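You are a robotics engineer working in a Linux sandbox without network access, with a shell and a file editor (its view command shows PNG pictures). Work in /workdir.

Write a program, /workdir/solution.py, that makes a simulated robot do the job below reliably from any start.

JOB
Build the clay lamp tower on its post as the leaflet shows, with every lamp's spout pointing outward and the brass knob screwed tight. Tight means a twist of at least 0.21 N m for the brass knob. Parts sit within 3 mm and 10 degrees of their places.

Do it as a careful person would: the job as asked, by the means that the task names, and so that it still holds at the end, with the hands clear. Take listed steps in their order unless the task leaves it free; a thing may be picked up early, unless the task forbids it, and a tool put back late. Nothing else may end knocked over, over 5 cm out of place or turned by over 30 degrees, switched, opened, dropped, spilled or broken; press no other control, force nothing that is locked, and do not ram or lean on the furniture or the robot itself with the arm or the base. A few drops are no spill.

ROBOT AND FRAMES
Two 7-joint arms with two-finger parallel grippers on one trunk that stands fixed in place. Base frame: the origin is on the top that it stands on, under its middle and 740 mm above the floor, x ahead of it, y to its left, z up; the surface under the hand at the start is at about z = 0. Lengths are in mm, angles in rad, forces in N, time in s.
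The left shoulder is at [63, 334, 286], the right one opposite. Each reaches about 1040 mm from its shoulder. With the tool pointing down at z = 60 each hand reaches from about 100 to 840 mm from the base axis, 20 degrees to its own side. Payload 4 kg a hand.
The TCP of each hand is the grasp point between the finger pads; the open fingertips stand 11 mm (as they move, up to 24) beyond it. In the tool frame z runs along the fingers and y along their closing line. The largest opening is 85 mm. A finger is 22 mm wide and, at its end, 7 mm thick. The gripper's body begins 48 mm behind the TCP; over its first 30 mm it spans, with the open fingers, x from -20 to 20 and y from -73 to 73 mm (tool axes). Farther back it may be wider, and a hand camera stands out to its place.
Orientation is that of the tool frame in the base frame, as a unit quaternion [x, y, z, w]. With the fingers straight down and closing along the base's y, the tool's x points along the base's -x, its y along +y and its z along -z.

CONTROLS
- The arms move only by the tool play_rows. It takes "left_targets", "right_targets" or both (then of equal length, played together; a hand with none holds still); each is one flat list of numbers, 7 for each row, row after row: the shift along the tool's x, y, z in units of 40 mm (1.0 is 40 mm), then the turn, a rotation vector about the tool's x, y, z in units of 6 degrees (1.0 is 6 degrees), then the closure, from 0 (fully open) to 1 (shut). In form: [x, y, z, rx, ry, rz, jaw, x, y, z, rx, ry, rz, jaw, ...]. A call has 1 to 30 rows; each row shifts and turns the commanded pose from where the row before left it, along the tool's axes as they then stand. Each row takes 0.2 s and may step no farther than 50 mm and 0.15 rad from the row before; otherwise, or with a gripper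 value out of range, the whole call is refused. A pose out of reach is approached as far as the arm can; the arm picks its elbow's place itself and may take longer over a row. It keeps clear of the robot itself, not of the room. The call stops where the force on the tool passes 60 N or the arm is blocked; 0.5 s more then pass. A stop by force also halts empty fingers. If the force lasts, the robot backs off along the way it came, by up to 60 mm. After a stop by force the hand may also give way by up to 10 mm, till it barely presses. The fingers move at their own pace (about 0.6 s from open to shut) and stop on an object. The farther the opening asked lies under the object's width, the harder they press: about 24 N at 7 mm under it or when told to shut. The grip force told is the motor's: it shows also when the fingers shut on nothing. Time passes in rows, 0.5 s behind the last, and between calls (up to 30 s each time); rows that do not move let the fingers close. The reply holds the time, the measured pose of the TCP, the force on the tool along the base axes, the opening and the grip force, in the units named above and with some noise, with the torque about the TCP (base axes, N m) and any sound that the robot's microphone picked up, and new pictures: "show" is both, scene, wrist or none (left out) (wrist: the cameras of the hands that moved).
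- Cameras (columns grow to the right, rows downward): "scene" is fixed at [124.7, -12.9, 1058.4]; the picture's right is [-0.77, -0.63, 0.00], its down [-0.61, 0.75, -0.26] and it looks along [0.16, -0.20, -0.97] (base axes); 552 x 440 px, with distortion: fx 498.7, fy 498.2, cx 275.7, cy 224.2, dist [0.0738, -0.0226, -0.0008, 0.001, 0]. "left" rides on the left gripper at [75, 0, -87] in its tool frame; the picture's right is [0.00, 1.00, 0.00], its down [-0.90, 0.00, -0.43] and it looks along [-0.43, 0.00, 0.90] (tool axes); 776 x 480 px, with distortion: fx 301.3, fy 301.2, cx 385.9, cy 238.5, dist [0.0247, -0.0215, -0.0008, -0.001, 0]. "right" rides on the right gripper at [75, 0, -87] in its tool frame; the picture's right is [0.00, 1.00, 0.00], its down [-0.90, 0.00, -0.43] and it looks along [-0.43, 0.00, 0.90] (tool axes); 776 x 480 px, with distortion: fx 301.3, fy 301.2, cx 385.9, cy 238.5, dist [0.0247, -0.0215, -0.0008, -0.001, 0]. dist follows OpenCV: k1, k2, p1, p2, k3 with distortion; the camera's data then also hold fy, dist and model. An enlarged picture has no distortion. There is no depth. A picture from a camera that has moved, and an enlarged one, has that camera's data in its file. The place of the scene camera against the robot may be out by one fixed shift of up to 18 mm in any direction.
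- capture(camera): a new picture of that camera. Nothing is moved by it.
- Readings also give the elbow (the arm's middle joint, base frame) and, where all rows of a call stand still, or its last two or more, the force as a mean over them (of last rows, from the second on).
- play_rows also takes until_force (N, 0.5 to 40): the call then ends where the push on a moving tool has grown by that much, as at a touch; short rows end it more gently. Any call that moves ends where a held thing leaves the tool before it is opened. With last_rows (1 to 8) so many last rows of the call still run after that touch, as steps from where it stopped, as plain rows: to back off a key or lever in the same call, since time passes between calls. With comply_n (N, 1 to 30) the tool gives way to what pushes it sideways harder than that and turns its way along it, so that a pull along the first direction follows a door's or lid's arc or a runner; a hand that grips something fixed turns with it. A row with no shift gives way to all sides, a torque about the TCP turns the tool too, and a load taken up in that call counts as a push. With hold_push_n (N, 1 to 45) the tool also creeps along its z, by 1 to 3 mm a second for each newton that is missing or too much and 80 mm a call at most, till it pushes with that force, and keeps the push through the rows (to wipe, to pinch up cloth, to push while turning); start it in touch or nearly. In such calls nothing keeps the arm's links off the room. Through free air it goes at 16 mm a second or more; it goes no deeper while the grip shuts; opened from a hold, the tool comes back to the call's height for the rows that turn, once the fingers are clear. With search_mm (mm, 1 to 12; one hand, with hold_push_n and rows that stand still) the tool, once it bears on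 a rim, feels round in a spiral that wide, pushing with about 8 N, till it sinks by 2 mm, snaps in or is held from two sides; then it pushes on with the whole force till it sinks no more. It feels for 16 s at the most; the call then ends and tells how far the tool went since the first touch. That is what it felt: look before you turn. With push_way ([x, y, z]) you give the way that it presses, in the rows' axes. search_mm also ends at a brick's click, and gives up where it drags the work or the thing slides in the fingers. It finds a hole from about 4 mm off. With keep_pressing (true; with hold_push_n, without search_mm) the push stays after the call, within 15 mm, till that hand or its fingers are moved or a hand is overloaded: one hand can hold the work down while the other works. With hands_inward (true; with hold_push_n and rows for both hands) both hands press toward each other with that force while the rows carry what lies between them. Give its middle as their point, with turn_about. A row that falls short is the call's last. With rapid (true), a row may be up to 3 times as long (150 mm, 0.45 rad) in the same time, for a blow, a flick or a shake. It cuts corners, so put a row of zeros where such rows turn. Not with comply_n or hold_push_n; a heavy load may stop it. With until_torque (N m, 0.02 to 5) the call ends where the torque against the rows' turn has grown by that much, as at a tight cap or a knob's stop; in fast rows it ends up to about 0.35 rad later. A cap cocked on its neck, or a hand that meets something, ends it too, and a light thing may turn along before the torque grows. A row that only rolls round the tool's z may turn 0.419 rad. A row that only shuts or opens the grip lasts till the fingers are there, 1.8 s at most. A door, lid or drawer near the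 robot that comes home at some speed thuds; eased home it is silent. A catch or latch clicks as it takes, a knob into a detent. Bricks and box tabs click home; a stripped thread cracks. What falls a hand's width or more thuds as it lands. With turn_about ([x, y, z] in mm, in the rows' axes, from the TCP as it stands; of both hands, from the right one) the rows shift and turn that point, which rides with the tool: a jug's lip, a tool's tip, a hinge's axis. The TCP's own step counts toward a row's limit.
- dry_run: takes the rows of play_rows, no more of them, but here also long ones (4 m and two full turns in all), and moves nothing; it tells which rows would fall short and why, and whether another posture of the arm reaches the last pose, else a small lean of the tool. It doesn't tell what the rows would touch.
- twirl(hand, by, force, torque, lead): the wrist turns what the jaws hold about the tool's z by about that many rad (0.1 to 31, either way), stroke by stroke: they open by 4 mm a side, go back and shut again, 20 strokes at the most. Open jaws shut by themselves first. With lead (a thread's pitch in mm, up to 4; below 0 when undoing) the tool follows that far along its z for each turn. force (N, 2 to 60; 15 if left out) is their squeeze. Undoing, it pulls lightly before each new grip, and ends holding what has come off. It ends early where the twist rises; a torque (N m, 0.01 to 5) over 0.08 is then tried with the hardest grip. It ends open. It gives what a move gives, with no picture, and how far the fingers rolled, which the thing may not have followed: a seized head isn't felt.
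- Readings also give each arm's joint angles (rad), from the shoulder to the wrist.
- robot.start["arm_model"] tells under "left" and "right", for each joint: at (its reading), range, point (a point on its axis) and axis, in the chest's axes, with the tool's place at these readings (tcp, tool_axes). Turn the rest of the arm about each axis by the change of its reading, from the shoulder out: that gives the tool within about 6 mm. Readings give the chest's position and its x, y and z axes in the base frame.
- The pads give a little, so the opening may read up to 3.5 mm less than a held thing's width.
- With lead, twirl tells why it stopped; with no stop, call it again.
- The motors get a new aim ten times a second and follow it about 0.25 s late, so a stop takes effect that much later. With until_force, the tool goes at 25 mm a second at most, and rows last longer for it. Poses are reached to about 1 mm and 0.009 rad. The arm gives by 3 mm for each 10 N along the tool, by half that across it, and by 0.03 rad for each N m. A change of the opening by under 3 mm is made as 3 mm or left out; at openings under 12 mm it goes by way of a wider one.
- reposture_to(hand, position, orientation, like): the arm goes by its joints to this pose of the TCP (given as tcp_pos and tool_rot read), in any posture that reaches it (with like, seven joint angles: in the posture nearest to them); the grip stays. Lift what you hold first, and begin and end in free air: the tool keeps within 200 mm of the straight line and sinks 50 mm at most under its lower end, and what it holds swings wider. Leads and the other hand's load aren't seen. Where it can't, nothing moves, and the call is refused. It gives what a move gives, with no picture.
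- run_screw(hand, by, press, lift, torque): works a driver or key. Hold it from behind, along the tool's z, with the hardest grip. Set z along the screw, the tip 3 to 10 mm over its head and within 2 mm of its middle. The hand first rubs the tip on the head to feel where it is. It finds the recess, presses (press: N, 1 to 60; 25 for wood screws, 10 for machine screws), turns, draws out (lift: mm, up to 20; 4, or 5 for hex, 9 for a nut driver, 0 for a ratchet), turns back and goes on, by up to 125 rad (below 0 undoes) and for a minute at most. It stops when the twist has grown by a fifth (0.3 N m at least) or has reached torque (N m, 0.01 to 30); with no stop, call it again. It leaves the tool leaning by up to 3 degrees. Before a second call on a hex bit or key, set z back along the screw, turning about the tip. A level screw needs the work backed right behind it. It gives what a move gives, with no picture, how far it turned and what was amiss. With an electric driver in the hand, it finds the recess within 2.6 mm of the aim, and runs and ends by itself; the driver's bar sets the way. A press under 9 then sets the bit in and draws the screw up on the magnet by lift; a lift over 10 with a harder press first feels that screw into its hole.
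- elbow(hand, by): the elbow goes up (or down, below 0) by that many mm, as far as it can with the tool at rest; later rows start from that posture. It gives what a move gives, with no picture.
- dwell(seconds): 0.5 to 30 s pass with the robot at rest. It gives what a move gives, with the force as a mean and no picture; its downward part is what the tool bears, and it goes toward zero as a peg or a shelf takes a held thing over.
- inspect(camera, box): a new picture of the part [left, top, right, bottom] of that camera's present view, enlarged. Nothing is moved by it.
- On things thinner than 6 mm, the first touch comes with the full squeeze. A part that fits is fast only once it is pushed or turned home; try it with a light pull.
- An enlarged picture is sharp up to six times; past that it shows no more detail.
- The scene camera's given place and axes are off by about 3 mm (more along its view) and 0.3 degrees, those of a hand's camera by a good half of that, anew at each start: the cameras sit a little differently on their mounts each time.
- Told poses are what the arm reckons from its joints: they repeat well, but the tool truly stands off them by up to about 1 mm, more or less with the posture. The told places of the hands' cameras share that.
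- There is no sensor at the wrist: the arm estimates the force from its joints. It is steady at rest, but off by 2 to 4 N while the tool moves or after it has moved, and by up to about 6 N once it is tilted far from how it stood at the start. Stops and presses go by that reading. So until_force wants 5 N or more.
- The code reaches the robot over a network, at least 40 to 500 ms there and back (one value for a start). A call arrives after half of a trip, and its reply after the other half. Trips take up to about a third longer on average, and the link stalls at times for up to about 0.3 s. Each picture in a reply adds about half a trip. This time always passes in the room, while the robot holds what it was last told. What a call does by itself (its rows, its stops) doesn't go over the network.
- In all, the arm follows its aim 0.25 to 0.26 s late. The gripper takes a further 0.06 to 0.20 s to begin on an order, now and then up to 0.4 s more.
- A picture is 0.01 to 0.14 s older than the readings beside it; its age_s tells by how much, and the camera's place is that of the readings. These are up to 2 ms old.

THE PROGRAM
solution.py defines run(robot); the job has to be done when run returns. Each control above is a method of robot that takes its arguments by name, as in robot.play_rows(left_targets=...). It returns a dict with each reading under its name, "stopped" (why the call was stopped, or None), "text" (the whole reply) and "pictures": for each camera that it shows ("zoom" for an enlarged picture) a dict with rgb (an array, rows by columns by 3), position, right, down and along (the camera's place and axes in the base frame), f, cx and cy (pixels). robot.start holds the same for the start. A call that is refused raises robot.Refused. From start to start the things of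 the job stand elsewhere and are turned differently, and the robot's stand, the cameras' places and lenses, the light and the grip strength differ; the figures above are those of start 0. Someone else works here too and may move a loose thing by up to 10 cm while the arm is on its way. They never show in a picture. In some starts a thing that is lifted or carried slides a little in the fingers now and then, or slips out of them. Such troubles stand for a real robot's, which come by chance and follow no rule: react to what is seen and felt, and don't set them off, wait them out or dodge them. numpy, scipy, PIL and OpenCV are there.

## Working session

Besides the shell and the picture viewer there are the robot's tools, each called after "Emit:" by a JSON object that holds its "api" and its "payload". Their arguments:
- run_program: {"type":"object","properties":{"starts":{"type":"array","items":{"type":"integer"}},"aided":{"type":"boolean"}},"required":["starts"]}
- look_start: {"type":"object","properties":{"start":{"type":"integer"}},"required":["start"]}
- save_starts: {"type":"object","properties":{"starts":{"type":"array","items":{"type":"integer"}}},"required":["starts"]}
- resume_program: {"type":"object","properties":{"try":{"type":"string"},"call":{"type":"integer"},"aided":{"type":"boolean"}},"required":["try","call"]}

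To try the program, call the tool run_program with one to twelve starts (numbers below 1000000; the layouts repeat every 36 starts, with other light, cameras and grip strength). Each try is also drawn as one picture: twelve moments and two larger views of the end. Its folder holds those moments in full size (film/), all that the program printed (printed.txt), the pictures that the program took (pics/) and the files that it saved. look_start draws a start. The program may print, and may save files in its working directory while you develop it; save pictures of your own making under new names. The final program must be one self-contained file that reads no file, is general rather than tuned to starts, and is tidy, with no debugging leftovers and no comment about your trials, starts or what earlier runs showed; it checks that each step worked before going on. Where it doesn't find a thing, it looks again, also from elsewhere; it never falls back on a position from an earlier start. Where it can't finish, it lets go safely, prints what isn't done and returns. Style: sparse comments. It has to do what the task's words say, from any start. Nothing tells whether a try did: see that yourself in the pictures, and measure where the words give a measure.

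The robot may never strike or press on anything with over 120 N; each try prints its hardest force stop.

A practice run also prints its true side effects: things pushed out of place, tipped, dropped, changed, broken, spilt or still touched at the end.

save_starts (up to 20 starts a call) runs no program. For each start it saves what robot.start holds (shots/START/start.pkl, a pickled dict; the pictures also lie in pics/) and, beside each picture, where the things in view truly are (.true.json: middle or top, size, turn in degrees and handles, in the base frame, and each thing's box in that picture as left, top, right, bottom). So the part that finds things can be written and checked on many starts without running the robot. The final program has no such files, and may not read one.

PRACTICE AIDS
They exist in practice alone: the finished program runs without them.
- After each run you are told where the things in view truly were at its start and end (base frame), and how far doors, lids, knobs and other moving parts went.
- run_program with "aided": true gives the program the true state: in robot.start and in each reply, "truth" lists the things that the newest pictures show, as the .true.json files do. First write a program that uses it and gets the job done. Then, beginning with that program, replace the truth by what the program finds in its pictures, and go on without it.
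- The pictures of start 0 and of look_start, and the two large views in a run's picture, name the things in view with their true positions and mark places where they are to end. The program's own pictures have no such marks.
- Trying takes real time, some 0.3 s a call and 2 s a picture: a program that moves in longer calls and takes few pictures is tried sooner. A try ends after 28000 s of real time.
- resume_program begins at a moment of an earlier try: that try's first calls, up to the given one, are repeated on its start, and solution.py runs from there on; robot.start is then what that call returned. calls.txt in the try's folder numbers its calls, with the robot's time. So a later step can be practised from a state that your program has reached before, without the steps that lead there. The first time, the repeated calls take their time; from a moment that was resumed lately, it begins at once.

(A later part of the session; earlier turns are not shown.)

```bash
cd /workdir && cat src/40_plan.py
```

```text
# ---------------------------------------------------------------- planning

PLAY, SPOUT, TOPPLES = 14.0, 8.0, rad(46)
AZIMUTHS = np.arange(24) * np.pi / 12
LEANS = rad([-65, -50, -35, -18, 0, 18, 35, 48, 56, 63, 71, 80, 90, 105, 125, 145])


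def boxes(step, *spans):
    """Points on the faces of boxes (x, y, z ranges), mirrored in y."""
    points = []
    for span in spans:
        marks = [np.linspace(a, b, int(np.ceil((b - a) / step)) + 1) for a, b in span]
        grid = np.stack(np.meshgrid(*marks), -1).reshape(-1, 3)
        points.append(grid[((grid == grid.min(0)) | (grid == grid.max(0))).any(1)])
    points = np.concatenate(points)
    return np.concatenate([points, points[points[:, 1] > 0] * [1, -1, 1]]).astype(np.float32)


def hand_shape(width):
    """Points on the fingers and on the rest of the hand, as it opens round a part of that width."""
    half, tip = width / 2, fingertip(width)
    out = half + PLAY / 2
    fingers = boxes(5, ((-7.5, 7.5), (half, out + 7), (tip - 1, tip)),
                    ((-11, 11), (half, out + 7), (tip - 38, tip - 3)),
                    ((-8, 8), (out + 7, out + 14), (tip - 42, tip - 7)))
    body = boxes(13, ((-18, 18), (half, out + 33), (-55, tip - 43)), ((-20, 20), (0, 62 + out / 3.3), (-98, -48)),
                 ((-55, -32), (0, 22), (-122, -85)), ((-37, 97), (0, 21), (-117, -100)),
                 ((63, 97), (0, 21), (-100, -84)), ((35, 80), (0, 47), (-175, -133)))
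    tube = [(38 if z > -160 else 47) * flat_ring(20) + z * UP for z in np.arange(-100, -340, -15)]
    return fingers, np.concatenate([body] + tube).astype(np.float32)


def length_of(kind):
    return kind.width + SPOUT if kind in LAMPS else kind.height


def grips_of(kind, lengthwise=False):
    """Tool poses in the part's frame (by azimuth, lean and place on the pads) and what speaks against each.

    A part is taken across, or lengthwise where nothing else will do."""
    if lengthwise and not kind.period:
        azimuth, roll, depth = np.meshgrid(AZIMUTHS, [0, np.pi], [6.0, 9.0], indexing="ij")
        axes = spin(azimuth) @ turn([np.pi / 2, 0, 0]) @ spin(roll)
        return pose(kind.middle - axes[..., 2] * (fingertip(kind.height) - depth)[..., None], axes), 0.06 * (13 - depth)
    low, high = kind.band
    azimuth, lean, height, depth = (grid.reshape(len(AZIMUTHS), len(LEANS), -1) for grid in np.meshgrid(
        AZIMUTHS, LEANS, np.linspace(max(low, high - 14), high + 2, 6), [4.0, 8.0, 12.0, 18.0], indexing="ij"))
    axes, tip = tool_axes(azimuth, lean), fingertip(length_of(kind) if lengthwise else kind.width)
    tools = pose(height[..., None] * UP - axes[..., 2] * (tip - depth)[..., None], axes)
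    band = apply(np.linalg.inv(tools), np.outer(np.arange(low, high + 0.1, 0.5), UP))
    touch = ((np.abs(band[..., 0]) < 9.5) & (np.abs(band[..., 2] - tip + 18) < 16)).sum(-1) / 2
    cost = np.where(touch < 5, np.inf, 0.25 * np.maximum(12 - touch, 0))
    cost += 0.06 * np.maximum(13 - depth, 0) + 2 * (depth < 6)
    if kind.period > np.pi:
        askew = np.abs(wrap(azimuth, np.pi))
        cost += np.where((askew > rad(50)) == lengthwise, askew ** 2, np.inf)
    elif kind.period:
        cost[apply(tools, np.concatenate(hand_shape(kind.width))[::3])[..., 2].min(-1) < RING_TOP + 2.5] = np.inf
    return shifted(tools, [SPOUT / 2 * lengthwise, 0, 0]), cost


class Room:
    """The space that one arm may use: over all that stands on the table, and under the other arm. `slack` widens it."""

    def __init__(self, table, arm, other, without, slack):
        self.slack, self.mishaps = slack, table.mishaps
        self.load = apply(arm.grip, arm.held.kind.points) if arm.held else None
        columns = [solid((0, 50), (WALL, 50))] + [solid((0, 50, *a.base), (335, 50, *a.base)) for a in (arm, other)]
        chain = [*other.forward(other.joints[None])[2][0, [1, 3, 5]], other.at[:3, 3]]
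        links = [solid((WALL - z + radius, radius, x, y)) for a, b, radius in zip(chain, chain[1:], (65, 60, 110))
                 for x, y, z in np.linspace(a, b, 12)]
        limits = np.dstack([stamp(table.ground, table.pieces(without) + columns), stamp(0, links)])
        self.maps = {distance: cv2.dilate(limits, disc(distance)) for distance in (0, 2, 6, 8, 16)}
        self.maps[45] = cv2.dilate(cv2.dilate(self.maps[16], disc(15)), disc(14))

    def clearance(self, points, *distances):
        index, height = cells(points), points[..., 2]
        limits = [self.maps[distance][index] for distance in distances]
        return [np.minimum(height - limit[..., 0], WALL - limit[..., 1] - height).min(-1) for limit in limits]

    def crowding(self, tools, shape):
        """For each tool pose: 0 with room to spare, more where it is tight or failed before, infinite at a touch."""
        cost = np.zeros(len(tools))
        for first in range(0, len(tools), 500):
            part = tools[first:first + 500].astype(np.float32)
            fingers, wider = self.clearance(apply(part, shape[0]), 2 - self.slack, 6)
            body, widest = self.clearance(apply(part, shape[1]), 8 - self.slack, 16)
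            touch = (fingers < 1.8 - self.slack) | (body < 4 - self.slack)
            cost[first:first + 500] = np.where(touch, np.inf, ramp(wider, 4.5, 1.5) + ramp(widest, 14, 2))
        for mishap in self.mishaps:
            alike = np.abs(tools[:, :3, 1] @ mishap[:3, 1]) * (tools[:, :3, 2] @ mishap[:3, 2]) > 0.92
            cost += 3 * (apart(tools, mishap) < 25) * alike
        return cost

    def clear(self, path, joint_points, shape, load=None):
        """Whether the forearm and the hand keep clear on the way and, while up high, the load as well."""
        forearm = joint_points[:, [3]] + np.linspace(0, 1, 8)[:, None] * (joint_points[:, [5]] - joint_points[:, [3]])
        dense = np.concatenate([path[:1], between(path[:-1], path[1:], 3).reshape(-1, 4, 4)])
        load = self.load if load is None else load
        if load is not None:
            hits = self.clearance(apply(dense, load), 8 - self.slack)[0] < 4
            if hits[dense[:, 2, 3] > HOVER - 5].any() and not hits[0]:
                return False
        return self.clearance(forearm, 45)[0].min() > 50 and np.isfinite(self.crowding(dense, shape)).all()


def awkward(arm, tools):
    """A quick guess at how badly the poses suit the arm."""
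    wrist = tools[..., :3, 3] - WRIST * tools[..., :3, 2] - arm.points[1]
    facing = (unit(tools[..., :2, 0] + tools[..., :2, 2]) * unit(wrist[..., :2])).sum(-1)
    high = wrist + (hovering(tools) - tools)[..., :3, 3]
    far = np.maximum(np.linalg.norm(wrist, axis=-1), np.linalg.norm(high, axis=-1))
    near = np.linalg.norm(wrist, axis=-1)
    cost = 0.35 * (1 - facing) + ramp(near, 330, 250) + ramp(far, 640, 730)
    return np.where((near < 250) | (far > 728), np.inf, cost)


def strain(arm, joints, paths):
    """Plays the paths through: their cost, the joint angles and the joints' places."""
    angles, places, misses = arm.follow(joints, paths)
    margin = np.minimum(angles - arm.limits[:, 0], arm.limits[:, 1] - angles)
    cost = 3 * np.maximum(0.3 - margin.min(1), 0).sum(-1) + 0.06 * np.abs(np.diff(angles, axis=1)).sum((1, 2))
    wound = ramp(np.abs(wrap(angles[..., 2], np.pi)), 0.7, 1.3) * ramp(np.abs(angles[..., 1]), 0.5, 0.3)
    at_stop = margin[:, 1:, 6].min(1) < 0.03
    elbow = places[:, :, 3, 1] - arm.wall - ELBOW - 40 * wound
    elbow[at_stop, 1:] -= 70
    cost += ramp(np.abs(angles[..., 5]).min(1), 0.3, 0.05) + 1.5 * ramp(elbow.min(1), 60, 0) + 4 * at_stop
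    fails = (margin[:, 1:, :6].min((1, 2)) < 0.03) | (misses.max(1) > 3) | (elbow.min(1) < np.minimum(elbow[:, 0], 0))
    return np.where(fails, np.inf, cost), angles, places


class Routes:
    """For each goal the better of the two ways round: up, across, and straight down onto it."""

    ACROSS, DOWN = 18, 4

    def __init__(self, arm, joints, starts, goals):
        starts, over = np.broadcast_to(hovering(starts), goals.shape), hovering(goals)
        paths = np.concatenate([np.concatenate([starts[:, None], arm.swing(starts, over, long_way, self.ACROSS - 1),
                                                between(over, goals, self.DOWN)], 1) for long_way in (0, 1)])
        cost, angles, places = strain(arm, np.tile(np.broadcast_to(joints, (len(goals), 7)), (2, 1)), paths)
        best = cost.reshape(2, -1).argmin(0) * len(goals) + np.arange(len(goals))
        self.cost, self.paths, self.places = cost[best], paths[best], places[best]
        self.joints = angles[best, self.ACROSS - 1]

    def clear(self, index, room, shape, load=None):
        return room.clear(self.paths[index], self.places[index], shape, load)


def slant(tools):
    """The cost of a leaning hand, above all with the camera underneath or fingers that do not close level."""
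    cost = 0.8 * (1 + tools[..., 2, 2]) + 3 * tools[..., 2, 1] ** 2 + 2.5 * np.minimum(tools[..., 2, 0], 0) ** 2
    return np.where(tools[..., 2, 2] > 0.05, np.inf, cost)


Plan = namedtuple("Plan", "cost arm grip width path direct")


def plan_reach(arm, room, goals, width, cost=0.0):
    """The best of the tool poses: its index, the way to over it and the cost."""
    shape = hand_shape(width)
    cost = cost + slant(goals) + np.minimum(awkward(arm, goals), 5) + room.crowding(goals, shape)
    index = np.argsort(cost)[:min(120, np.isfinite(cost).sum())]
    if len(index):
        routes = Routes(arm, arm.joints, arm.at, goals[index])
        cost = cost[index] + routes.cost
        for i in np.argsort(cost)[:min(40, np.isfinite(cost).sum())]:
            if routes.clear(i, room, shape) and arm.can_follow(routes.paths[i]):
                return index[i], routes.paths[i, :Routes.ACROSS], cost[i]
    note("   no reach", arm.hand, len(goals), len(index), np.isfinite(cost).sum(), arm.joints)  # dev


def plan_fetch(arms, rooms, thing, targets, active):
    """The best arm, grip and way over the part, such that it can then be brought to one of the targets."""
    shape, (grips, cost) = hand_shape(thing.kind.width), grips_of(thing.kind)
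    picks = thing.pose @ grips
    places = targets[:, None, None, None] @ grips
    options = []
    for arm, room in zip(arms, rooms):
        at_pick = cost + slant(picks) + awkward(arm, picks)
        at_pick[np.isfinite(at_pick)] += room.crowding(picks[np.isfinite(at_pick)], shape)
        total = at_pick + slant(places) + awkward(arm, places)
        total[np.isfinite(total)] += room.crowding(places[np.isfinite(total)], shape)
        best = np.argsort(total.min(-1), axis=None)[:160]
        index = np.unravel_index(best[np.isfinite(total.min(-1).flat[best])], total.shape[:-1])
        index += (total.argmin(-1)[index],)
        if len(index[0]):
            there = Routes(arm, arm.joints, arm.at, picks[index[1:]])
            onward = Routes(arm, there.joints, picks[index[1:]], places[index])
            total = total[index] + there.cost + onward.cost + 0.3 * (arm is not active)
            options += [(total[i], arm, room, there, onward, i, grips[index[1:]][i])
                        for i in np.flatnonzero(np.isfinite(total))]
    for total, arm, room, there, onward, i, grip in sorted(options, key=lambda option: option[0])[:60]:
        load = apply(np.linalg.inv(grip), thing.kind.points)
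        if there.clear(i, room, shape) and onward.clear(i, room, shape, load) and arm.can_follow(there.paths[i]):
            return Plan(total, arm, grip, thing.kind.width, there.paths[i, :Routes.ACROSS], True)


def ways_down(kind, grips, width):
    """For each grip the tool poses that set the part down on the origin, and their cost: upright is best."""
    upright = [grips] if kind.flip is None else [grips, kind.flip @ grips]
    leaning = [np.broadcast_to(frame, grips.shape) for frame in pose(axes=tool_axes(0.0, LEANS[LEANS < rad(85)]))]
    tools = np.stack(upright + leaning, 1)
    parts = tools @ np.linalg.inv(grips)[:, None]
    under = apply(parts, kind.middle)[..., 0, :]
    under[..., 2] = apply(parts, kind.points)[..., 2].min(-1)
    tools, lean = shifted(tools, -under), tilt(parts) if kind.flip is None else np.abs(wrap(tilt(parts), np.pi))
    scrapes = apply(tools, np.concatenate(hand_shape(width))[::3])[..., 2].min(-1) < 1
    cost = 2 * (lean > 0.02) + 2 * lean + 4 * (lean > TOPPLES)
    return tools, np.where(scrapes | (lean > kind.rests[-1] + 0.3), np.inf, cost)


def plan_shift(arms, rooms, thing, active):
    """The best arm, grip and way over the part, only to set it down again where it is easier to take."""
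    kind, plans = thing.kind, []
    for lengthwise in range(1 + (length_of(kind) > kind.width)):
        for arm, room in zip(arms, rooms):
            width = (length_of(kind) if lengthwise else kind.width) - 2 * room.slack
            grips, cost = grips_of(kind, lengthwise)
            picks = thing.pose @ grips
            usable, crowding = np.isfinite(cost + slant(picks) + awkward(arm, picks)), np.zeros(cost.shape)
            crowding[usable] = room.crowding(picks[usable], hand_shape(width))
            usable &= np.isfinite(crowding)
            if usable.any():
                tools, rest = ways_down(kind, grips[usable], width)
                cost[usable] += (rest + slant(tools)).min(1) + 0.3 * (arm is not active)
                overall = np.where(usable, cost + crowding, np.inf)
                cost += 3 * (overall > overall.min(-1, keepdims=True))
                found = plan_reach(arm, room, picks[usable], width, cost[usable])
                plans += [Plan(found[2], arm, grips[usable][found[0]], width, found[1], False)] if found else []
    return min(plans, key=lambda plan: plan.cost, default=None)
```

```bash
cd /workdir && cat src/20_arm.py src/15_parts.py; cat dev/harness.py dev/restore.py
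```

```text
# ---------------------------------------------------------------- arms

WRIST, ELBOW, HOVER = 310.0, 65.0, 262.0


def hovering(tools):
    return shifted(tools, np.maximum(HOVER - tools[..., 2, 3], 0)[..., None] * UP)


class Arm:
    """One arm: its kinematics, its commanded pose and its latest readings."""

    def __init__(self, robot, hand):
        self.robot, self.hand, self.side = robot, hand, 1 if hand == "left" else -1
        model, chest = robot.start["arm_model"][hand], np.array(robot.start["chest position"])
        self.rest, self.limits = np.array(model["at"]), np.array(model["range"])
        self.points, self.axes = np.array(model["point"]) + chest, unit(np.array(model["axis"]))
        self.tool = pose(model["tcp"] + chest, Rotation.from_matrix(np.array(model["tool_axes"]).T).as_matrix())
        self.skew = np.cross(self.axes[:, None, :], -np.eye(3))
        self.base = self.points[0, :2]
        self.read(robot.start)
        self.aim, self.jaw, self.wall, self.trail = self.at, FULL_OPENING, -np.inf, [self.at]
        self.mount = np.linalg.inv(self.at) @ frame_of(robot.start["pictures"][hand])
        self.camera = self.held = self.grip = self.imprint = self.origin = None

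    def read(self, reply):
        value = lambda name: np.array(reply[f"{self.hand}_{name}"], float)
        self.at = pose(value("tcp_pos"), Rotation.from_quat(value("tool_rot")).as_matrix())
        self.joints = value("joint angles")
        self.force = value("wrist_force")  # dev
        self.opening, self.squeeze = float(value("opening")), float(value("finger_force"))
        if getattr(self, "held", None):
            self.held.pose = self.at @ self.grip
        return reply

    def forward(self, joints):
        """Tool poses, joint axes and joint points for a batch of joint angles."""
        angle = (joints - self.rest)[:, :, None, None]
        turns = np.eye(3) + np.sin(angle) * self.skew + (1 - np.cos(angle)) * (self.skew @ self.skew)
        links = pose(self.points - (turns @ self.points[:, :, None])[..., 0], turns)
        for i in range(1, 7):
            links[:, i] = links[:, i - 1] @ links[:, i]
        axes = (links[..., :3, :3] @ self.axes[:, :, None])[..., 0]
        points = (links[..., :3, :3] @ self.points[:, :, None])[..., 0] + links[..., :3, 3]
        return links[:, 6] @ self.tool, axes, points

    def follow(self, joints, paths):
        """Joint angles, joint points and misses along a batch of paths, by least joint motion.

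        Where the wrist rolls to its stop, the other joints make up for a little more."""
        joints = np.broadcast_to(joints, (len(paths), 7))
        tool, axes, points = self.forward(joints)
        angles, places, misses, excess = [], [], [], 0
        for goal in np.swapaxes(paths, 0, 1):
            beyond = np.zeros(len(paths))
            for _ in range(2):
                jacobian = np.concatenate([np.cross(axes, tool[:, None, :3, 3] - points) / 1000, axes], 2)
                jacobian[beyond != 0, 6] = 0
                twist = np.cross(tool[:, :3, :3], goal[:, :3, :3], axis=1).sum(2) / 2
                error = np.concatenate([(goal[:, :3, 3] - tool[:, :3, 3]) / 1000, twist], 1)
                normal = np.swapaxes(jacobian, 1, 2) @ jacobian + 1e-5 * np.eye(6)
                joints = joints + np.clip((jacobian @ np.linalg.solve(normal, error[..., None]))[..., 0], -0.4, 0.4)
                beyond = joints[:, 6] - np.clip(joints[:, 6], *self.limits[6])
                joints[:, 6] -= beyond
                excess = excess + np.abs(beyond)
                tool, axes, points = self.forward(joints)
            angles.append(joints)
            places.append(points)
            misses.append(apart(tool, goal) + 7 * excess)
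        return np.stack(angles, 1), np.stack(places, 1), np.stack(misses, 1)

    def swing(self, a, b, long_way, count):
        """A way through free air: the wrist goes round the arm's base while the tool turns about the vertical."""
        share = np.linspace(0, 1, count + 1)[1:]
        ends = [f[..., :2, 3] - WRIST * f[..., :2, 2] - self.base for f in (a, b)]
        reach = [np.linalg.norm(e, axis=-1)[..., None] for e in ends]
        bearing = [np.arctan2(e[..., 1], e[..., 0])[..., None] for e in ends]
        roll = heading(b[..., :3, :3] @ np.swapaxes(a[..., :3, :3], -1, -2))
        unrolled = pose(b[..., :3, 3], spin(-roll) @ b[..., :3, :3])
        roll = roll - 2 * np.pi * np.sign(roll) * long_way
        path = between(a, unrolled, count)
        path[..., :3, :3] = spin(roll[..., None] * share) @ path[..., :3, :3]
        radius, angle = (v[0] + share * (v[1] - v[0]) for v in (reach, bearing))
        wrist = self.base + radius[..., None] * np.stack([np.cos(angle), np.sin(angle)], -1)
        path[..., :2, 3] = wrist + WRIST * path[..., :2, 2]
        return path

    def rows(self, path):
        path = np.concatenate([self.aim[None], path])
        steps = np.linalg.inv(path[:-1]) @ path[1:]
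        closure = np.full(len(steps), np.clip(1 - self.jaw / FULL_OPENING, 0, 1))
        rows = np.column_stack([steps[:, :3, 3] / 40, turn_of(steps[:, :3, :3]) / rad(6), closure])
        return {f"{self.hand}_targets": rows.ravel().tolist()}

    def paced(self, path, step):
        """The path cut into rows of at most `step` mm. No joint may turn fast, or the elbow swings to relieve it."""
        path = np.concatenate([self.aim[None], np.reshape(path, (-1, 4, 4))])
        path = spaced(path, np.maximum(apart(path[:-1], path[1:]) / step, turned(path[:-1], path[1:]) / 0.14))
        rates = np.abs(np.diff(self.follow(self.joints, path[None])[0][0], axis=0)).max(1)
        return spaced(path, np.maximum(rates / 0.13, 0.999))[1:]

    def play(self, path, **options):
        """Plays one row for each pose of the path; tells whether all of them ran."""
        for first in range(0, len(path), 30):
            part = path[first:first + 30]
            guess = self.follow(self.joints, part[None])  # dev
            reply = self.read(self.robot.play_rows(**self.rows(part), **options))
            if reply["stopped"]:
                note("   stopped:", reply["stopped"].split("): ")[-1][:60], self.at[:3, 3], self.force, self.opening)  # dev
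                self.aim = self.at
                return False
            self.aim = part[-1]
            elbow_check(self, guess, reply, options)  # dev
        return True

    def move(self, path, step=40.0, **options):
        """Follows the path from where the tool really is, which makes up for what it fell short before."""
        self.aim = self.at
        rows = self.paced(path, step)
        return self.play(rows if options else np.concatenate([rows, rows[-1:]]), **options)

    def go(self, path, step=40.0):
        if not self.move(path, step) or apart(self.at, self.aim) > 6:
            self.fail()
        self.trail += list(np.reshape(path, (-1, 4, 4))) if self.held else []

    def fail(self):
        lost = self.held and not self.holds()
        raise Trouble(f"the {self.held.kind.name} slipped from the fingers" if lost
                      else f"the {self.hand} arm did not get where it was sent")

    def rise(self, height, step=25.0):
        """Goes straight up, or on a slant where the arm can't."""
        for slope in (0, 0.2, -0.2, 0.4, -0.4, 0.7, -0.7, 1.2):
            way = height - self.at[2, 3]
            goal = shifted(self.at, way * np.r_[slope * unit(self.at[:2, 3] - self.base), 1])
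            if way > 5 and (not slope or self.can_follow(between(self.at, goal, 30))) and not self.move(goal, step):
                self.fail()
        if self.at[2, 3] < height - 6:
            self.fail()

    def lift(self):
        self.rise(self.at[2, 3] + 25, 8)
        self.rise(HOVER)
        self.trail = [self.at]

    def retrace(self):
        """Goes back, up high, the way that it has come with its load."""
        note("   retrace", len(self.trail))  # dev
        self.go(hovering(np.array(self.trail[::-1])))
        self.trail = [self.at]

    def raise_elbow(self):
        """Brings the arm back into an upright plane, unless that would take the elbow to the wall."""
        shoulder, elbow, wrist = self.forward(self.joints[None])[2][0, [1, 3, 5]]
        axis = unit(wrist - shoulder)
        centre = shoulder + axis * ((elbow - shoulder) @ axis)
        top = centre + np.linalg.norm(elbow - centre) * unit(UP - axis * axis[2])
        if top[2] > elbow[2] + 3 and top[1] > min(self.wall + ELBOW + 10, elbow[1]):
            self.read(self.robot.elbow(hand=self.hand, by=200))
            self.aim = self.at

    def reposture(self, goal, like):
        self.read(self.robot.reposture_to(hand=self.hand, position=goal[:3, 3].tolist(), like=list(map(float, like)),
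                                          orientation=Rotation.from_matrix(goal[:3, :3]).as_quat().tolist()))
        self.aim = self.at

    def unwind(self):
        """With the upper arm upright, joints 1 and 3 wind up against each other and later throw the elbow aside."""
        first, second, third = self.joints[:3]
        if abs(third) > 0.3 and abs(second) < 0.3:
            note("   unwind", self.hand, self.joints)  # dev
            with suppress(self.robot.Refused):
                self.reposture(self.at, [wrap(first - third), second * np.cos(third), 0, *self.joints[3:]])
            note("      ->", self.joints, self.at[:3, 3])  # dev

    def set_jaw(self, opening):
        if opening != self.jaw:
            self.jaw = opening
            self.play(self.aim[None])

    def holds(self):
        return self.held is not None and self.opening > self.held.kind.width - 5 and self.squeeze > 5

    def feel_for_hole(self):
        """Presses the held part down and lets it feel round; tells how far it went."""
        self.aim = before = self.at
        self.play(np.array([before] * 3), hold_push_n=7, search_mm=4, push_way=(-before[2, :3]).tolist())
        self.aim = self.at
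        return (self.at - before)[:3, 3]

    def can_follow(self, path):
        self.aim = self.at
        path = path[np.unique(np.linspace(0, len(path) - 1, 30).round().astype(int))]
        return "would fall short" not in self.robot.dry_run(**self.rows(path))["text"]

    def picture(self):
        return self.robot.capture(camera=self.hand)["pictures"][self.hand]

    def view(self, thing=None):
        """A whole picture, or an enlarged one of a thing. What is held counts as part of the hand."""
        view = View(self.camera, self.picture() if thing is None else self.enlarged(thing), self.opening)
        if self.held and self.held is not thing:
            view.hidden |= view.cover(self.held.pieces)
        return view

    def enlarged(self, thing):
        local = apply(np.linalg.inv(self.at @ self.mount), thing.pieces.reshape(-1, 3))
        pixels = local[:, :2] / np.maximum(local[:, 2:], 20) * self.camera.focal + self.camera.centre
        size, margin = self.camera.size, 14 * self.camera.focal / max(local[:, 2].mean(), 20)
        half = size / 2 * np.clip(((np.ptp(pixels, axis=0) + 2 * margin) / size).max(), 0.25, 1)
        middle = np.clip((pixels.min(0) + pixels.max(0)) / 2, half, size - half)
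        box = np.r_[middle - half, middle + half].round().astype(int).tolist()
        return self.robot.inspect(camera=self.hand, box=box)["pictures"]["zoom"]


# ---------------------------------------------------------------- parts

def ring_of(count):
    angle = np.arange(count) * 2 * np.pi / count
    return np.column_stack([np.cos(angle), np.sin(angle)])


def flat_ring(count):
    return np.column_stack([ring_of(count), np.zeros(count)])


def solid(*circles):
    """A convex piece: the hull of up to four level circles (z, radius[, x, y])."""
    circles = [(tuple(circle) + (0, 0))[:4] for circle in (circles * 4)[:4]]
    return np.concatenate([np.column_stack([np.reshape(r, (-1, 1)) * ring_of(36) + [x, y], np.full(36, z)])
                           for z, r, x, y in circles])


class Kind:
    """A kind of part. Its frame stands under its middle; a lamp's spout points along x."""

    def __init__(self, name, colour, pieces, width=0.0, band=(0, 0), period=0.0, rests=(0,)):
        self.name, self.colours, self.pieces = name, set(colour.split()), np.array(pieces)
        self.width, self.band, self.period, self.rests = width, band, period, rad(rests)
        self.points, self.height = self.pieces[:, ::2].reshape(-1, 3), self.pieces[..., 2].max()
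        self.middle = np.array([[0, 0, self.height / 2]])
        self.flip = pose([0, 0, self.height], turn([np.pi, 0, 0])) if "bead" in name else None
        self.gloss = 0.6 * ("brass" in name)
        self.turns = pose(axes=spin(np.arange(18 if "lamp" in name else 1) * np.pi / 9))

    def plain(self, frame):
        """Of the poses that look alike, the one with the top up and, for a round part, y level."""
        if self.flip is not None and frame[2, 2] < 0:
            frame = frame @ self.flip
        if not self.period and tilt(frame) > 0.02:
            frame = frame @ pose(axes=spin(np.arctan2(-frame[2, 1], -frame[2, 0])))
        return frame


class Thing:
    """A part on the table, in a hand or on the tower."""

    def __init__(self, kind, frame, parts=()):
        self.kind, self.pose, self.parts = kind, frame, [self, *parts]
        self.placed = False

    @property
    def pieces(self):
        return apply(self.pose, self.kind.pieces)

    @property
    def middle(self):
        return apply(self.pose, self.kind.middle)[0]


def joined(parts):
    """Parts that move together, as one thing in the frame of the first."""
    first, colours = parts[0], " ".join(colour for part in parts for colour in part.kind.colours)
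    pieces = apply(np.linalg.inv(first.pose), np.concatenate([part.pieces for part in parts]))
    return Thing(Kind(first.kind.name, colours, pieces, period=first.kind.period), first.pose, parts)


def bead(name, height):
    piece = solid((0, 13.7), (8, 20), (height - 8, 20), (height, 13.7))
    return Kind(name, "clay", [piece], 40, (8, height - 8), rests=(0, 45, 90))


def tier(name, seats):
    hub = solid((0, 18), (29, 18), (32, 15))
    rings = [solid((0, 20, *seat), (RING_TOP, 20, *seat)) for seat in seats]
    arms = [solid(*[(z, 8, *end) for z in (0, RING_TOP) for end in (seat, -seat)]) for seat in seats[:2]]
    kind = Kind(name, "clay", [hub] + rings + arms, 36, (11, 29), np.pi / 2)
    kind.seats = seats
    return kind


def lamp(name, colour):
    rim = np.interp(np.abs(wrap(np.arange(36), 36)), range(7), [31.8, 29.5, 26.5, 25.3, 24.6, 24.2, 24])
    pieces = [solid((7, 17), (14, 23), (25, rim)), solid((0, 9), (2.5, 11), (7, 11))]
    return Kind(name, colour, pieces, 48, (14, 25), 2 * np.pi, rests=(0, 50, 180))


RING_TOP, PEG, STUD_TIP, POST_TOP, BOARD, BORE = 9.0, 7.0, 193.0, 170.0, 12.0, 7.0
POST = Kind("post", "clay", [solid((40, 6.4), (POST_TOP, 6.4), (STUD_TIP, 3))])
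FOOT = Kind("foot", "clay", [solid((0, 72), (3, 75), (14, 75), (24, 57)), solid((24, 57), (40, 20))])
SHORT_BEAD, TALL_BEAD = bead("short bead", 28), bead("tall bead", 46)
WIDE_TIER, NARROW_TIER = tier("wide tier", 76 * ring_of(4)), tier("narrow tier", 57 * ring_of(8)[1::2])
RED_LAMP, YELLOW_LAMP = lamp("red lamp", "red"), lamp("yellow lamp", "gold")
KNOB = Kind("brass knob", "gold", [solid((0, 13), (2, 15), (15, 15), (21, 8)), solid((21, 8), (28, 9), (42, 0.8))],
            30, (2, 15), rests=(0, 90, 115))
TIERS, LAMPS = (WIDE_TIER, NARROW_TIER), (RED_LAMP, YELLOW_LAMP)
STEPS = [SHORT_BEAD, WIDE_TIER] + [RED_LAMP] * 4 + [TALL_BEAD, NARROW_TIER] + [YELLOW_LAMP] * 4 + [KNOB]
"""Runs the job's planning on a kinematic stand-in for the robot."""
exec(open('/workdir/dev/lib.py').read())
KINDS={k.name:k for k in (FOOT,POST,*STEPS)}
LOG=[]
def note(*a): LOG.append(' '.join(str(x) for x in a))
dump_state=check=imprinted=lambda *a,**k:None
class Fake:
    class Refused(Exception): pass
    def __init__(s,S):
        s.start=pickle.load(open(f'/workdir/shots/{S}/start.pkl','rb')); s.arms={h:Arm(s,h) for h in ('left','right')}; s.rows=0; s.worst=1e9; s.width=0
    def reply(s):
        r={'stopped':None,'text':''}
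        for h,a in s.arms.items():
            r.update({f'{h}_tcp_pos':a.at[:3,3],f'{h}_tool_rot':Rotation.from_matrix(a.at[:3,:3]).as_quat(),f'{h}_joint angles':a.joints,f'{h}_wrist_force':[0,0,0],f'{h}_torque':[0,0,0],f'{h}_opening':a.opening,f'{h}_finger_force':a.squeeze})
        return r
    def dry_run(s,**k): return {'text':''}
    def dwell(s,**k): return s.reply()
    def play_rows(s,**k):
        for h,a in s.arms.items():
            if h+'_targets' in k:
                P=[a.at]
                for r in np.reshape(k[h+'_targets'],(-1,7)): P.append(P[-1]@pose(r[:3]*40,turn(r[3:6]*rad(6))))
                ang,pl,miss=a.follow(a.joints,np.array(P)[None]); a.joints=ang[0,-1]; a.at=P[-1]; s.rows+=len(P)+2
                if h=='right': s.worst=min(s.worst,pl[0,:,3,1].min())
                over=np.maximum(ang[0]-a.limits[:,1],a.limits[:,0]-ang[0]).max(0)
                if over.max()>0.02 or miss.max()>5: note('LIMIT',h,over.argmax()+1,'%.2f %.0f'%(over.max(),miss.max()))
                o=85*(1-r[6]); w=s.width; a.opening,a.squeeze=(w,25) if abs(o-(w-8))<0.1 else (o,0)
        return s.reply()
    def elbow(s,hand,by):
        a=s.arms[hand]; q=a.joints
        for _ in range(80):
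            _,ax,pt=a.forward(q[None]); J=np.concatenate([np.cross(ax[0],a.at[:3,3]-pt[0])/1000,ax[0]],1); n=np.linalg.svd(J.T)[2][-1]
            c=[a.follow(q+d*n,a.at[None,None])[0][0,-1] for d in (0.05,-0.05)]
            z=a.forward(np.array(c+[q]))[2][:,3,2]; i=z.argmax()
            if i==2 or (c[i]>a.limits[:,1]).any() or (c[i]<a.limits[:,0]).any(): break
            q=c[i]
        a.joints=q; return s.reply()
    def reposture_to(s,hand,position,orientation,like):
        a=s.arms[hand]; goal=pose(position,Rotation.from_quat(orientation).as_matrix()); best=None
        for j1 in (-1,0,1):
          for j7 in (-2,0,2):
            q=np.array(like,float); q[0]=j1; q[6]=j7; q=wrap(a.follow(q,between(a.forward(q[None])[0][0],goal,15)[None])[0][0,-1])
            if best is None or np.linalg.norm(q-like)<np.linalg.norm(best-like): best=q
        a.joints,a.at=best,goal; return s.reply()
def fall(thing,table):
    k,P=thing.kind,thing.kind.plain(thing.pose); t=np.degrees(tilt(P)); mid=apply(P,k.middle)[0]
    new=0 if t<32 else 90 if k not in LAMPS else 50 if t<115 else 180
    if t>0.01:
        R=turn(unit(np.cross(UP,P[:3,2]) if t<179.9 else np.array([1.,0,0]))*rad(new-t))@P[:3,:3]
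        if not new: R=spin(heading(R))
        P=pose(mid-R@k.middle[0],R)
    pts=apply(P,k.pieces.reshape(-1,3)); P[2,3]-=(pts[:,2]-table.level[cells(pts)]).min(); thing.pose=k.plain(P)
class Sim(Job):
    def examine(s,thing):
        s.study(s.look_down(thing.middle,(0,120)),thing,2); s.robot.width=thing.kind.width
    def study(s,arm,thing,count): return []
    def confirm(s,arm,thing): return None,thing.pose
    def follow(s,arm): return True
    def measure_tower(s,arm,count): pass
    def measure_post(s):
        arm=s.look_down(s.post.middle,(0,)); arm.go(shifted(arm.at,UP*-27)); s.post_heading=heading(s.post.pose)
    def verify(s,arm,thing): return s.accept(thing)
    def set_down(s,arm):
        th=arm.held; Job.set_down(s,arm); fall(th,s.table)
Imprint=lambda *a:None
def load(S,f=None):
    st=pickle.load(open(f or f'/workdir/my/states/{S}.pkl','rb'))
    job=Sim(Fake(S)); t=job.table; t.ground,t.level=(cv2.imdecode(st[k],-1).astype('f4')/10 for k in ('ground','level')); t.wall=st['wall']
    for n,P,placed in st['things']:
        th=Thing(KINDS[n],P); th.placed=placed; t.things.append(th)
    job.centre=st['centre']; job.arms[1].wall=t.wall; job.done=[t.things[i] for i in st['done']]; job.stack=st['stack']; job.post_heading=st['post_heading']
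    for a,b,q,P in zip(job.arms,job.robot.arms.values(),st['joints'],st['at']): a.joints=b.joints=q; a.at=a.aim=b.at=P
    job.thing=t.things[st['thing']] if st['thing'] is not None else None
    return job
def build_to(job,n):
    for kind in STEPS[len(job.done):n]:
        loose=[th for th in job.table.all(kind) if not th.placed]
        th=max(loose,key=lambda th:tilt(th.pose)); th.pose=kind.plain(job.seats(kind)[0]); assert job.accept(th)


def restore(robot, d, state, layout):
    """Dev: a Job at a resumed moment of an earlier try."""
    import glob, json
    reply = robot.dwell(seconds=0.5)
    class R:
        start = pickle.load(open(f"/workdir/shots/{layout}/start.pkl", "rb"))
    job = Job(R); job.robot = robot
    fs = sorted(glob.glob(d + "/pics/0[0-3]*_*.png"))
    for arm in job.arms:
        ps = []
        for f in [f for f in fs if arm.hand in os.path.basename(f)][:7]:
            p = json.load(open(f[:-3] + "json")); p["rgb"] = cv2.imread(f)[:, :, ::-1].copy(); ps.append(p)
        arm.robot = robot; arm.read(reply); arm.aim = arm.at
        arm.mount = np.linalg.inv(arm.at) @ frame_of(arm.picture()); arm.camera = Camera(ps, arm.mount)
    st = pickle.load(open(f"{d}/{state}", "rb")); t = job.table; kinds = {k.name: k for k in (FOOT, POST, *STEPS)}
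    t.ground, t.level = (cv2.imdecode(st[k], -1).astype("f4") / 10 for k in ("ground", "level")); t.wall = st["wall"]
    for n, P, placed in st["things"]:
        th = Thing(kinds[n], P); th.placed = placed; t.things.append(th)
    job.centre = st["centre"]; job.arms[1].wall = t.wall; job.done = [t.things[i] for i in st["done"]]; job.stack = st["stack"]; job.post_heading = st["post_heading"]
    return job
```

```bash
cd /workdir && cat src/35_table.py | sed -n 1,213p; ls runs/038_start159 | head -50; grep -n "TROUBLE\|plan " runs/038_start159/log.txt | tail -20
```

```text
# ---------------------------------------------------------------- the table

CELL, CORNER = 2.0, np.array([-200.0, -900.0])
CELLS = np.stack(np.meshgrid(np.arange(550), np.arange(900), indexing="ij"), -1) * CELL + CORNER
CLUTTER, LEAFLET, LEAFLET_SLOPE, FENCE, WALL = 100.0, 275.0, 1.65, 232.0, 1500.0


def cells(points):
    index = np.clip((points[..., :2] - CORNER) / CELL + 0.5, 0, np.array(CELLS.shape[:2]) - 1).astype(np.int32)
    return index[..., 0], index[..., 1]


def disc(radius):
    return cv2.getStructuringElement(cv2.MORPH_ELLIPSE, (2 * round(radius / CELL) + 1,) * 2)


def stamp(heights, pieces):
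    """The height map raised to the tops of convex pieces."""
    drawn = np.zeros(CELLS.shape[:2], np.float32)
    for piece in sorted(pieces, key=lambda piece: piece[:, 2].max()):
        cv2.fillConvexPoly(drawn, cv2.convexHull(np.column_stack(cells(piece)[::-1])), float(piece[:, 2].max()))
    return np.maximum(heights, drawn)


def mosaic(sights, height):
    """The mean of what the views show on a level plane; 0 where none does."""
    plane = np.dstack([CELLS, np.full(CELLS.shape[:2], height)])
    layers = np.array([sample(shown, view.project(plane)[0]) for view, shown in sights])
    return np.nansum(layers, 0) / np.maximum(np.isfinite(layers).sum(0), 1, dtype=np.float32)


def patches(mask, close, least):
    """The cell centres of each connected patch that covers at least so many square mm."""
    mask = cv2.morphologyEx(mask.astype(np.uint8), cv2.MORPH_OPEN, disc(6))
    mask = cv2.morphologyEx(mask, cv2.MORPH_CLOSE, disc(close))
    count, labels, stats, _ = cv2.connectedComponentsWithStats(mask)
    return [CELLS[labels == i].astype(np.float32) for i in range(1, count) if stats[i, 4] * CELL ** 2 > least]


def spots(kind, seen, count):
    """Where the part's footprint matches the mosaic best: point and heading."""
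    bearings = np.arange(0, kind.period, rad(7.5)) if 0 < kind.period < np.pi else [0.0]
    half, scores = int(np.abs(kind.pieces[..., :2]).max() * 1.1 / CELL) + 12, []
    for bearing in bearings:
        inside = stamp(0, apply(pose([*CELLS[half, half], 1], spin(bearing)), kind.pieces)) > 0
        inside = inside[:2 * half + 1, :2 * half + 1].astype(np.float32)
        around = cv2.dilate(inside, disc(16)) - cv2.dilate(inside, disc(6))
        scores.append(cv2.filter2D(seen, -1, inside / inside.sum() - around / around.sum()))
    score, found = np.max(scores, 0), []
    while len(found) < count and score.max() > 0.25:
        cell = np.unravel_index(score.argmax(), score.shape)
        found.append((CELLS[cell], bearings[np.argmax([layer[cell] for layer in scores])]))
        cv2.circle(score, (int(cell[1]), int(cell[0])), int(30 / CELL), 0, -1)
    return found


class Table:
    """What stands where."""

    def __init__(self):
        self.things = []
        self.level = self.ground = np.zeros(CELLS.shape[:2], np.float32)
        self.wall, self.mishaps = -np.inf, []

    def all(self, kind):
        return [thing for thing in self.things if thing.kind is kind]

    def pieces(self, without=None):
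        return [piece for thing in self.things if thing is not without for piece in thing.pieces]

    def sights(self, thing, views, held=None):
        """The thing's colour in each view, unknown where something nearer or of the same colour is."""
        others = [(other.kind.colours & thing.kind.colours, piece) for other in self.things
                  if other not in (held, *thing.parts) for piece in other.pieces]
        range_of = lambda view, point: np.linalg.norm(point - view.frame[:3, 3])
        return [(view, view.showing(thing.kind.colours, [piece for alike, piece in others if alike or
                                                         range_of(view, piece.mean(0)) < range_of(view, thing.middle)]))
                for view in views]

    def gauge(self, thing):
        """A function that tells how far the part would float above its support, and whether anything props it."""
        lowest, highest = cv2.erode(self.level, disc(6)), cv2.dilate(stamp(self.level, self.pieces(thing)), disc(6))

        def support(frame):
            points, gap = apply(frame, thing.kind.pieces.reshape(-1, 3)), frame[2, 3] - self.level[cells(frame[:3, 3])]
            low, high = points[:, 2] - lowest[cells(points)], points[:, 2] - highest[cells(points)]
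            if tilt(frame) > 0.01 or abs(gap) > 5:
                gap = min(low.min(), 0) + max(high.min(), 0)
            return gap, (low - high)[high < 2].any()

        return support

    def find(self, views):
        """Looks for all the parts that are not accounted for, on the table and then higher up on the tower."""
        for group in ([FOOT], TIERS, [SHORT_BEAD, TALL_BEAD], [RED_LAMP], [YELLOW_LAMP, KNOB]):
            ledges = [thing.pose[2, 3] + 30 for thing in self.things if thing.placed and thing.kind in (FOOT, *TIERS)]
            for height in [20] + ledges + [POST_TOP + 12] * bool(ledges):
                missing = {kind: max(STEPS.count(kind), 1) - len(self.all(kind)) for kind in group}
                for thing in self.candidates(missing, views, height) if any(missing.values()) else ():
                    alone = all(np.linalg.norm(other.middle - thing.middle) > 28 for other in self.things)
                    if missing[thing.kind] and alone:
                        missing[thing.kind] -= 1
                        self.things += [thing] + [Thing(POST, thing.pose)] * (thing.kind is FOOT)
                        self.things[-1].placed = thing.placed = thing.kind is FOOT
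        for kind in TIERS:
            if self.all(FOOT) and not self.all(kind):
                self.find_fallen(kind, views)

    def find_fallen(self, kind, views, step=6):
        """Looks for a tier that lies aslant, in the space where the views agree on clay that no other part explains."""
        corner = np.r_[self.all(FOOT)[0].pose[:2, 3] - [440, 630], -102]
        grid = np.moveaxis(np.indices((140, 210, 70)), 0, -1) * step + corner
        sights = [(view, view.showing(kind.colours, self.pieces())) for view in views]
        votes = sum(np.nan_to_num(3 * sample(shown, view.project(grid)[0]) - 2) for view, shown in sights)
        votes = np.where(grid[..., 2] < 0, -4, np.clip(votes, -4, 4))
        inner = np.pad(np.ones(np.array(votes.shape) - 34, bool), 17)
        hubs = np.argsort(-ndimage.gaussian_filter(np.maximum(votes, 0), 8) * (votes >= 0) * inner, axis=None)[:3000]
        votes = (votes + ndimage.maximum_filter(votes, 3)).ravel()
        rings = (kind.seats[:, None] + 14 * ring_of(4)).reshape(-1, 2)
        plate = np.concatenate([rings, 0.35 * kind.seats, 0.6 * kind.seats])
        points = np.r_[np.column_stack([plate, np.full(len(plate), RING_TOP / 2)]), [[0, 0, 28]] * 2] - kind.middle
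        found = []
        for axes in Rotation.random(6000, random_state=0).as_matrix():
            offsets = (points @ axes.T / step).round().astype(int) @ np.array(inner.strides)
            score = votes[hubs[:, None] + offsets].sum(1)
            found.append((score.max(), pose(grid.reshape(-1, 3)[hubs[score.argmax()]] - axes @ kind.middle[0], axes)))
        starts = np.array([frame for _, frame in sorted(found, key=lambda entry: -entry[0])[:10]])
        near = sorted(sights, key=lambda sight: -self.how_well(sight, starts[0, :3, 3]))[:5]
        poses, misfit, seen = fit(kind, starts, near, FREE, (14, 12, 10, 8, 6, 4, 3, 3))
        frame, misfit, seen = best_of(poses, misfit + (seen < 0.7 * seen.max()), seen)
        note("   fallen", kind.name, Thing(kind, frame).middle, "tilt %.0f m%.2f n%d" % (np.degrees(tilt(frame)), misfit, seen), "votes", max(s for s, _ in found))  # dev
        if misfit < 1.7 and seen > 60:
            self.things.append(Thing(kind, frame))

    def candidates(self, missing, views, height):
        """What looks like a missing part with its middle at about that height, the likeliest first."""
        colours = next(iter(missing)).colours
        known = [piece for thing in self.things if thing.kind.colours == colours for piece in thing.pieces]
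        sights = [(view, view.showing(colours, known)) for view in views]
        seen, found = mosaic(sights, height), []
        if height > 20:
            seen[np.linalg.norm(CELLS - self.all(FOOT)[0].pose[:2, 3], axis=-1) > 150] = 0
        for kind in (kind for kind in missing if missing[kind]):
            for point, bearing in spots(kind, seen, sum(missing.values()) + 2):
                near = sorted(sights, key=lambda sight: -self.how_well(sight, np.r_[point, height]))[:4]
                frame, misfit, count = locate(kind, np.r_[point, height - 12 + kind.height / 2], spin(bearing), near)
                thing = Thing(kind, frame)
                note("   cand", kind.name, thing.middle, round(np.degrees(tilt(frame))), round(misfit, 2), count) if height > 20 else 0  # dev
                if misfit < 1.7 + kind.gloss and count >= 24 and -35 < thing.pieces[..., 2].min() - height < 10:
                    found.append((misfit, thing))
        return [thing for _, thing in sorted(found, key=lambda entry: entry[0])]

    def move_tower(self, part, frame):
        """Shifts and turns all that is built so that one part of it comes to stand at `frame`."""
        motion = pose([*frame[:2, 3], part.pose[2, 3]], frame[:3, :3]) @ np.linalg.inv(part.pose)
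        for thing in self.things:
            if thing.placed:
                thing.pose = motion @ thing.pose

    def find_tower(self, views):
        """Finds what is built so far, in case it has been moved."""
        tower = joined([thing for thing in self.things if thing.placed and thing.kind is not POST])
        sights = [(view, view.showing(tower.kind.colours)) for view in views]
        near = sorted(sights, key=lambda sight: -self.how_well(sight, tower.middle))[:3]
        frame, misfit, _ = best_of(*fit(tower.kind, tower.pose, near, ON_LEVEL))
        note("   whole tower", frame[:3, 3] - tower.pose[:3, 3], misfit)  # dev
        for point, _ in spots(FOOT, mosaic(sights, 20), 2) if misfit > 1.3 else ():
            starts = pose([*point, 0], spin(np.arange(20) * np.pi / 10))
            found = best_of(*fit(tower.kind, starts, near, ON_LEVEL, (24, 18, 12, 8, 6, 4, 3)))
            note("   whole tower at", point, found[0][:3, 3] - tower.pose[:3, 3], found[1])  # dev
            if found[1] < misfit - 0.2:
                frame, misfit, _ = found
        self.move_tower(tower, frame)

    def seems_gone(self, thing, views):
        """Whether a part that was in its place looks as if it had been knocked out of it."""
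        near = sorted(self.sights(thing, views), key=lambda sight: -self.how_well(sight, thing.middle))[:5]
        frame, misfit, seen = refit(thing, near, NEARLY_LEVEL + NEARLY_STILL * np.eye(6)[5])
        note("   still there?", thing.kind.name, "m%.2f n%d d%s r%s" % (misfit, seen, *change(thing.pose, frame, np.eye(3))))  # dev
        return seen > 15 and (misfit > 1.8 or apart(frame, thing.pose) > 7 or turned(frame, thing.pose) > rad(15))

    @staticmethod
    def how_well(sight, point):
        view, shown = sight
        around = view.project(point + 20 * flat_ring(8))[0]
        return np.isfinite(sample(shown, around)).mean() - np.linalg.norm(point - view.frame[:3, 3]) / 1000

    def chart(self, views):
        """Maps the boards, the leaflet and all else that is not bare table; fences off the walls ahead and right."""
        covers = [view.cover(self.pieces()) for view in views]
        plane = lambda image, height: mosaic([(view, np.where(view.hidden, np.float32(np.nan), image(view, cover)))
                                              for view, cover in zip(views, covers)], height)
        wood = plane(lambda v, c: v.colours["wood"], BOARD) > 0.5
        boards = [cv2.minAreaRect(patch) for patch in patches(wood, 12, 20000)]
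        self.level = stamp(0, [np.column_stack([cv2.boxPoints(box), np.full(4, BOARD)])
                               for box in boards if max(box[1]) < 330])
        bare = plane(lambda v, c: np.maximum(np.maximum(v.colours["table"], v.colours["wood"]), c), 4) > 0.25
        clutter = cv2.morphologyEx((~bare).astype(np.float32), cv2.MORPH_OPEN, disc(10))
        self.ground = np.maximum(self.level, CLUTTER * clutter)
        leaflet = np.zeros(CELLS.shape[:2], bool)
        tint, near = mosaic([(view, view.tint) for view in views], 0), cv2.dilate(self.level, disc(110)) > 0
        paper = tint < np.median(tint[near & (self.level == 0)]) - 0.04
        for patch in patches(paper & (CELLS[..., 0] > np.median(CELLS[near, 0])), 16, 15000):
            leaflet[cells(patch)] = near[cells(patch)].any()
        behind = np.maximum.accumulate(leaflet, 0)
        slope = np.minimum(behind * (10 + behind.cumsum(0) * CELL * LEAFLET_SLOPE), LEAFLET)
        self.ground = np.maximum(self.ground, slope).astype(np.float32)
        if self.level.any():
            low, high = CELLS[self.level > 0].min(0), CELLS[self.level > 0].max(0)
            self.wall = low[1] - FENCE
            self.ground[(CELLS[..., 1] < self.wall) | (CELLS[..., 0] > high[0] + FENCE)] = WALL
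calls.txt
film
film.png
log.txt
o_0045_map.jpg
o_0054_examine_shortbead.jpg
o_0059_confirm_shortbead.jpg
o_0062_confirm_shortbead.jpg
o_0074_tower_foot.jpg
o_0077_follow_shortbead.jpg
o_0094_tower_foot.jpg
o_0096_post.jpg
o_0105_examine_widetier.jpg
o_0110_confirm_widetier.jpg
o_0113_confirm_widetier.jpg
o_0119_follow_widetier.jpg
o_0122_follow_widetier.jpg
o_0138_tower_foot.jpg
o_0140_post.jpg
o_0149_examine_widetier.jpg
o_0154_confirm_widetier.jpg
o_0157_confirm_widetier.jpg
o_0169_tower_foot.jpg
o_0172_follow_widetier.jpg
o_0184_verify_widetier.jpg
o_0195_examine_redlamp.jpg
o_0203_confirm_redlamp.jpg
o_0206_confirm_redlamp.jpg
o_0215_tower_widetier.jpg
o_0218_follow_redlamp.jpg
o_0230_verify_redlamp.jpg
o_0240_examine_redlamp.jpg
o_0245_confirm_redlamp.jpg
o_0248_confirm_redlamp.jpg
o_0257_tower_widetier.jpg
o_0260_follow_redlamp.jpg
o_0272_verify_redlamp.jpg
o_0283_examine_redlamp.jpg
o_0290_confirm_redlamp.jpg
o_0293_confirm_redlamp.jpg
o_0302_tower_widetier.jpg
o_0305_follow_redlamp.jpg
o_0317_verify_redlamp.jpg
o_0328_examine_redlamp.jpg
o_0339_confirm_redlamp.jpg
o_0342_confirm_redlamp.jpg
o_0346_follow_redlamp.jpg
o_0349_follow_redlamp.jpg
o_0368_examine_redlamp.jpg
o_0373_confirm_redlamp.jpg
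52:  207 plan wide tier left cost 3.0 direct tilt 0 lean 35 az -75 z 37 | world slant 35 toward -43
71:  278 plan red lamp right cost 2.8 direct tilt 0 lean 0 az 135 z 33 | world slant 0 toward -30
85:  329 plan red lamp right cost 1.6 direct tilt 0 lean 18 az 180 z 36 | world slant 18 toward 109
102:  386 plan red lamp right cost 5.5 direct tilt 0 lean -18 az 150 z 30 | world slant 18 toward -50
119:  447 plan red lamp left cost 2.5 SHIFT w48 tilt 0 lean 56 az -15 z 26 | world slant 56 toward -166
131:  502 plan red lamp left cost 2.4 direct tilt 0 lean 0 az -45 z 33 | world slant 0 toward 90
148:  565 plan red lamp right cost 2.9 direct tilt 0 lean 0 az -135 z 33 | world slant 0 toward 35
166:  615 plan tall bead right cost 2.0 direct tilt 0 lean 48 az 120 z 44 | world slant 48 toward 120
183:  686 plan narrow tier right cost 0.8 direct tilt 0 lean 0 az 0 z 39 | world slant 0 toward 16
199:  740 plan yellow lamp right cost 3.0 direct tilt 0 lean -18 az 180 z 33 | world slant 18 toward 54
214:  792 plan yellow lamp right cost 1.8 direct tilt 0 lean 0 az -15 z 33 | world slant 0 toward -136
229:  843 plan yellow lamp right cost 1.4 direct tilt 0 lean 0 az 150 z 33 | world slant 0 toward 142
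244:  891 plan yellow lamp right cost 2.3 direct tilt 0 lean 18 az 15 z 33 | world slant 18 toward 175
262:  960 TROUBLE there is no way to take the brass knob
278: 1017 TROUBLE there is no way to take the brass knob
295: 1076 TROUBLE there is no way to take the brass knob
313: 1137 TROUBLE there is no way to take the brass knob
332: 1196 TROUBLE there is no way to take the brass knob
349: 1257 TROUBLE there is no way to take the brass knob
367: 1316 TROUBLE there is no way to take the brass knob
```

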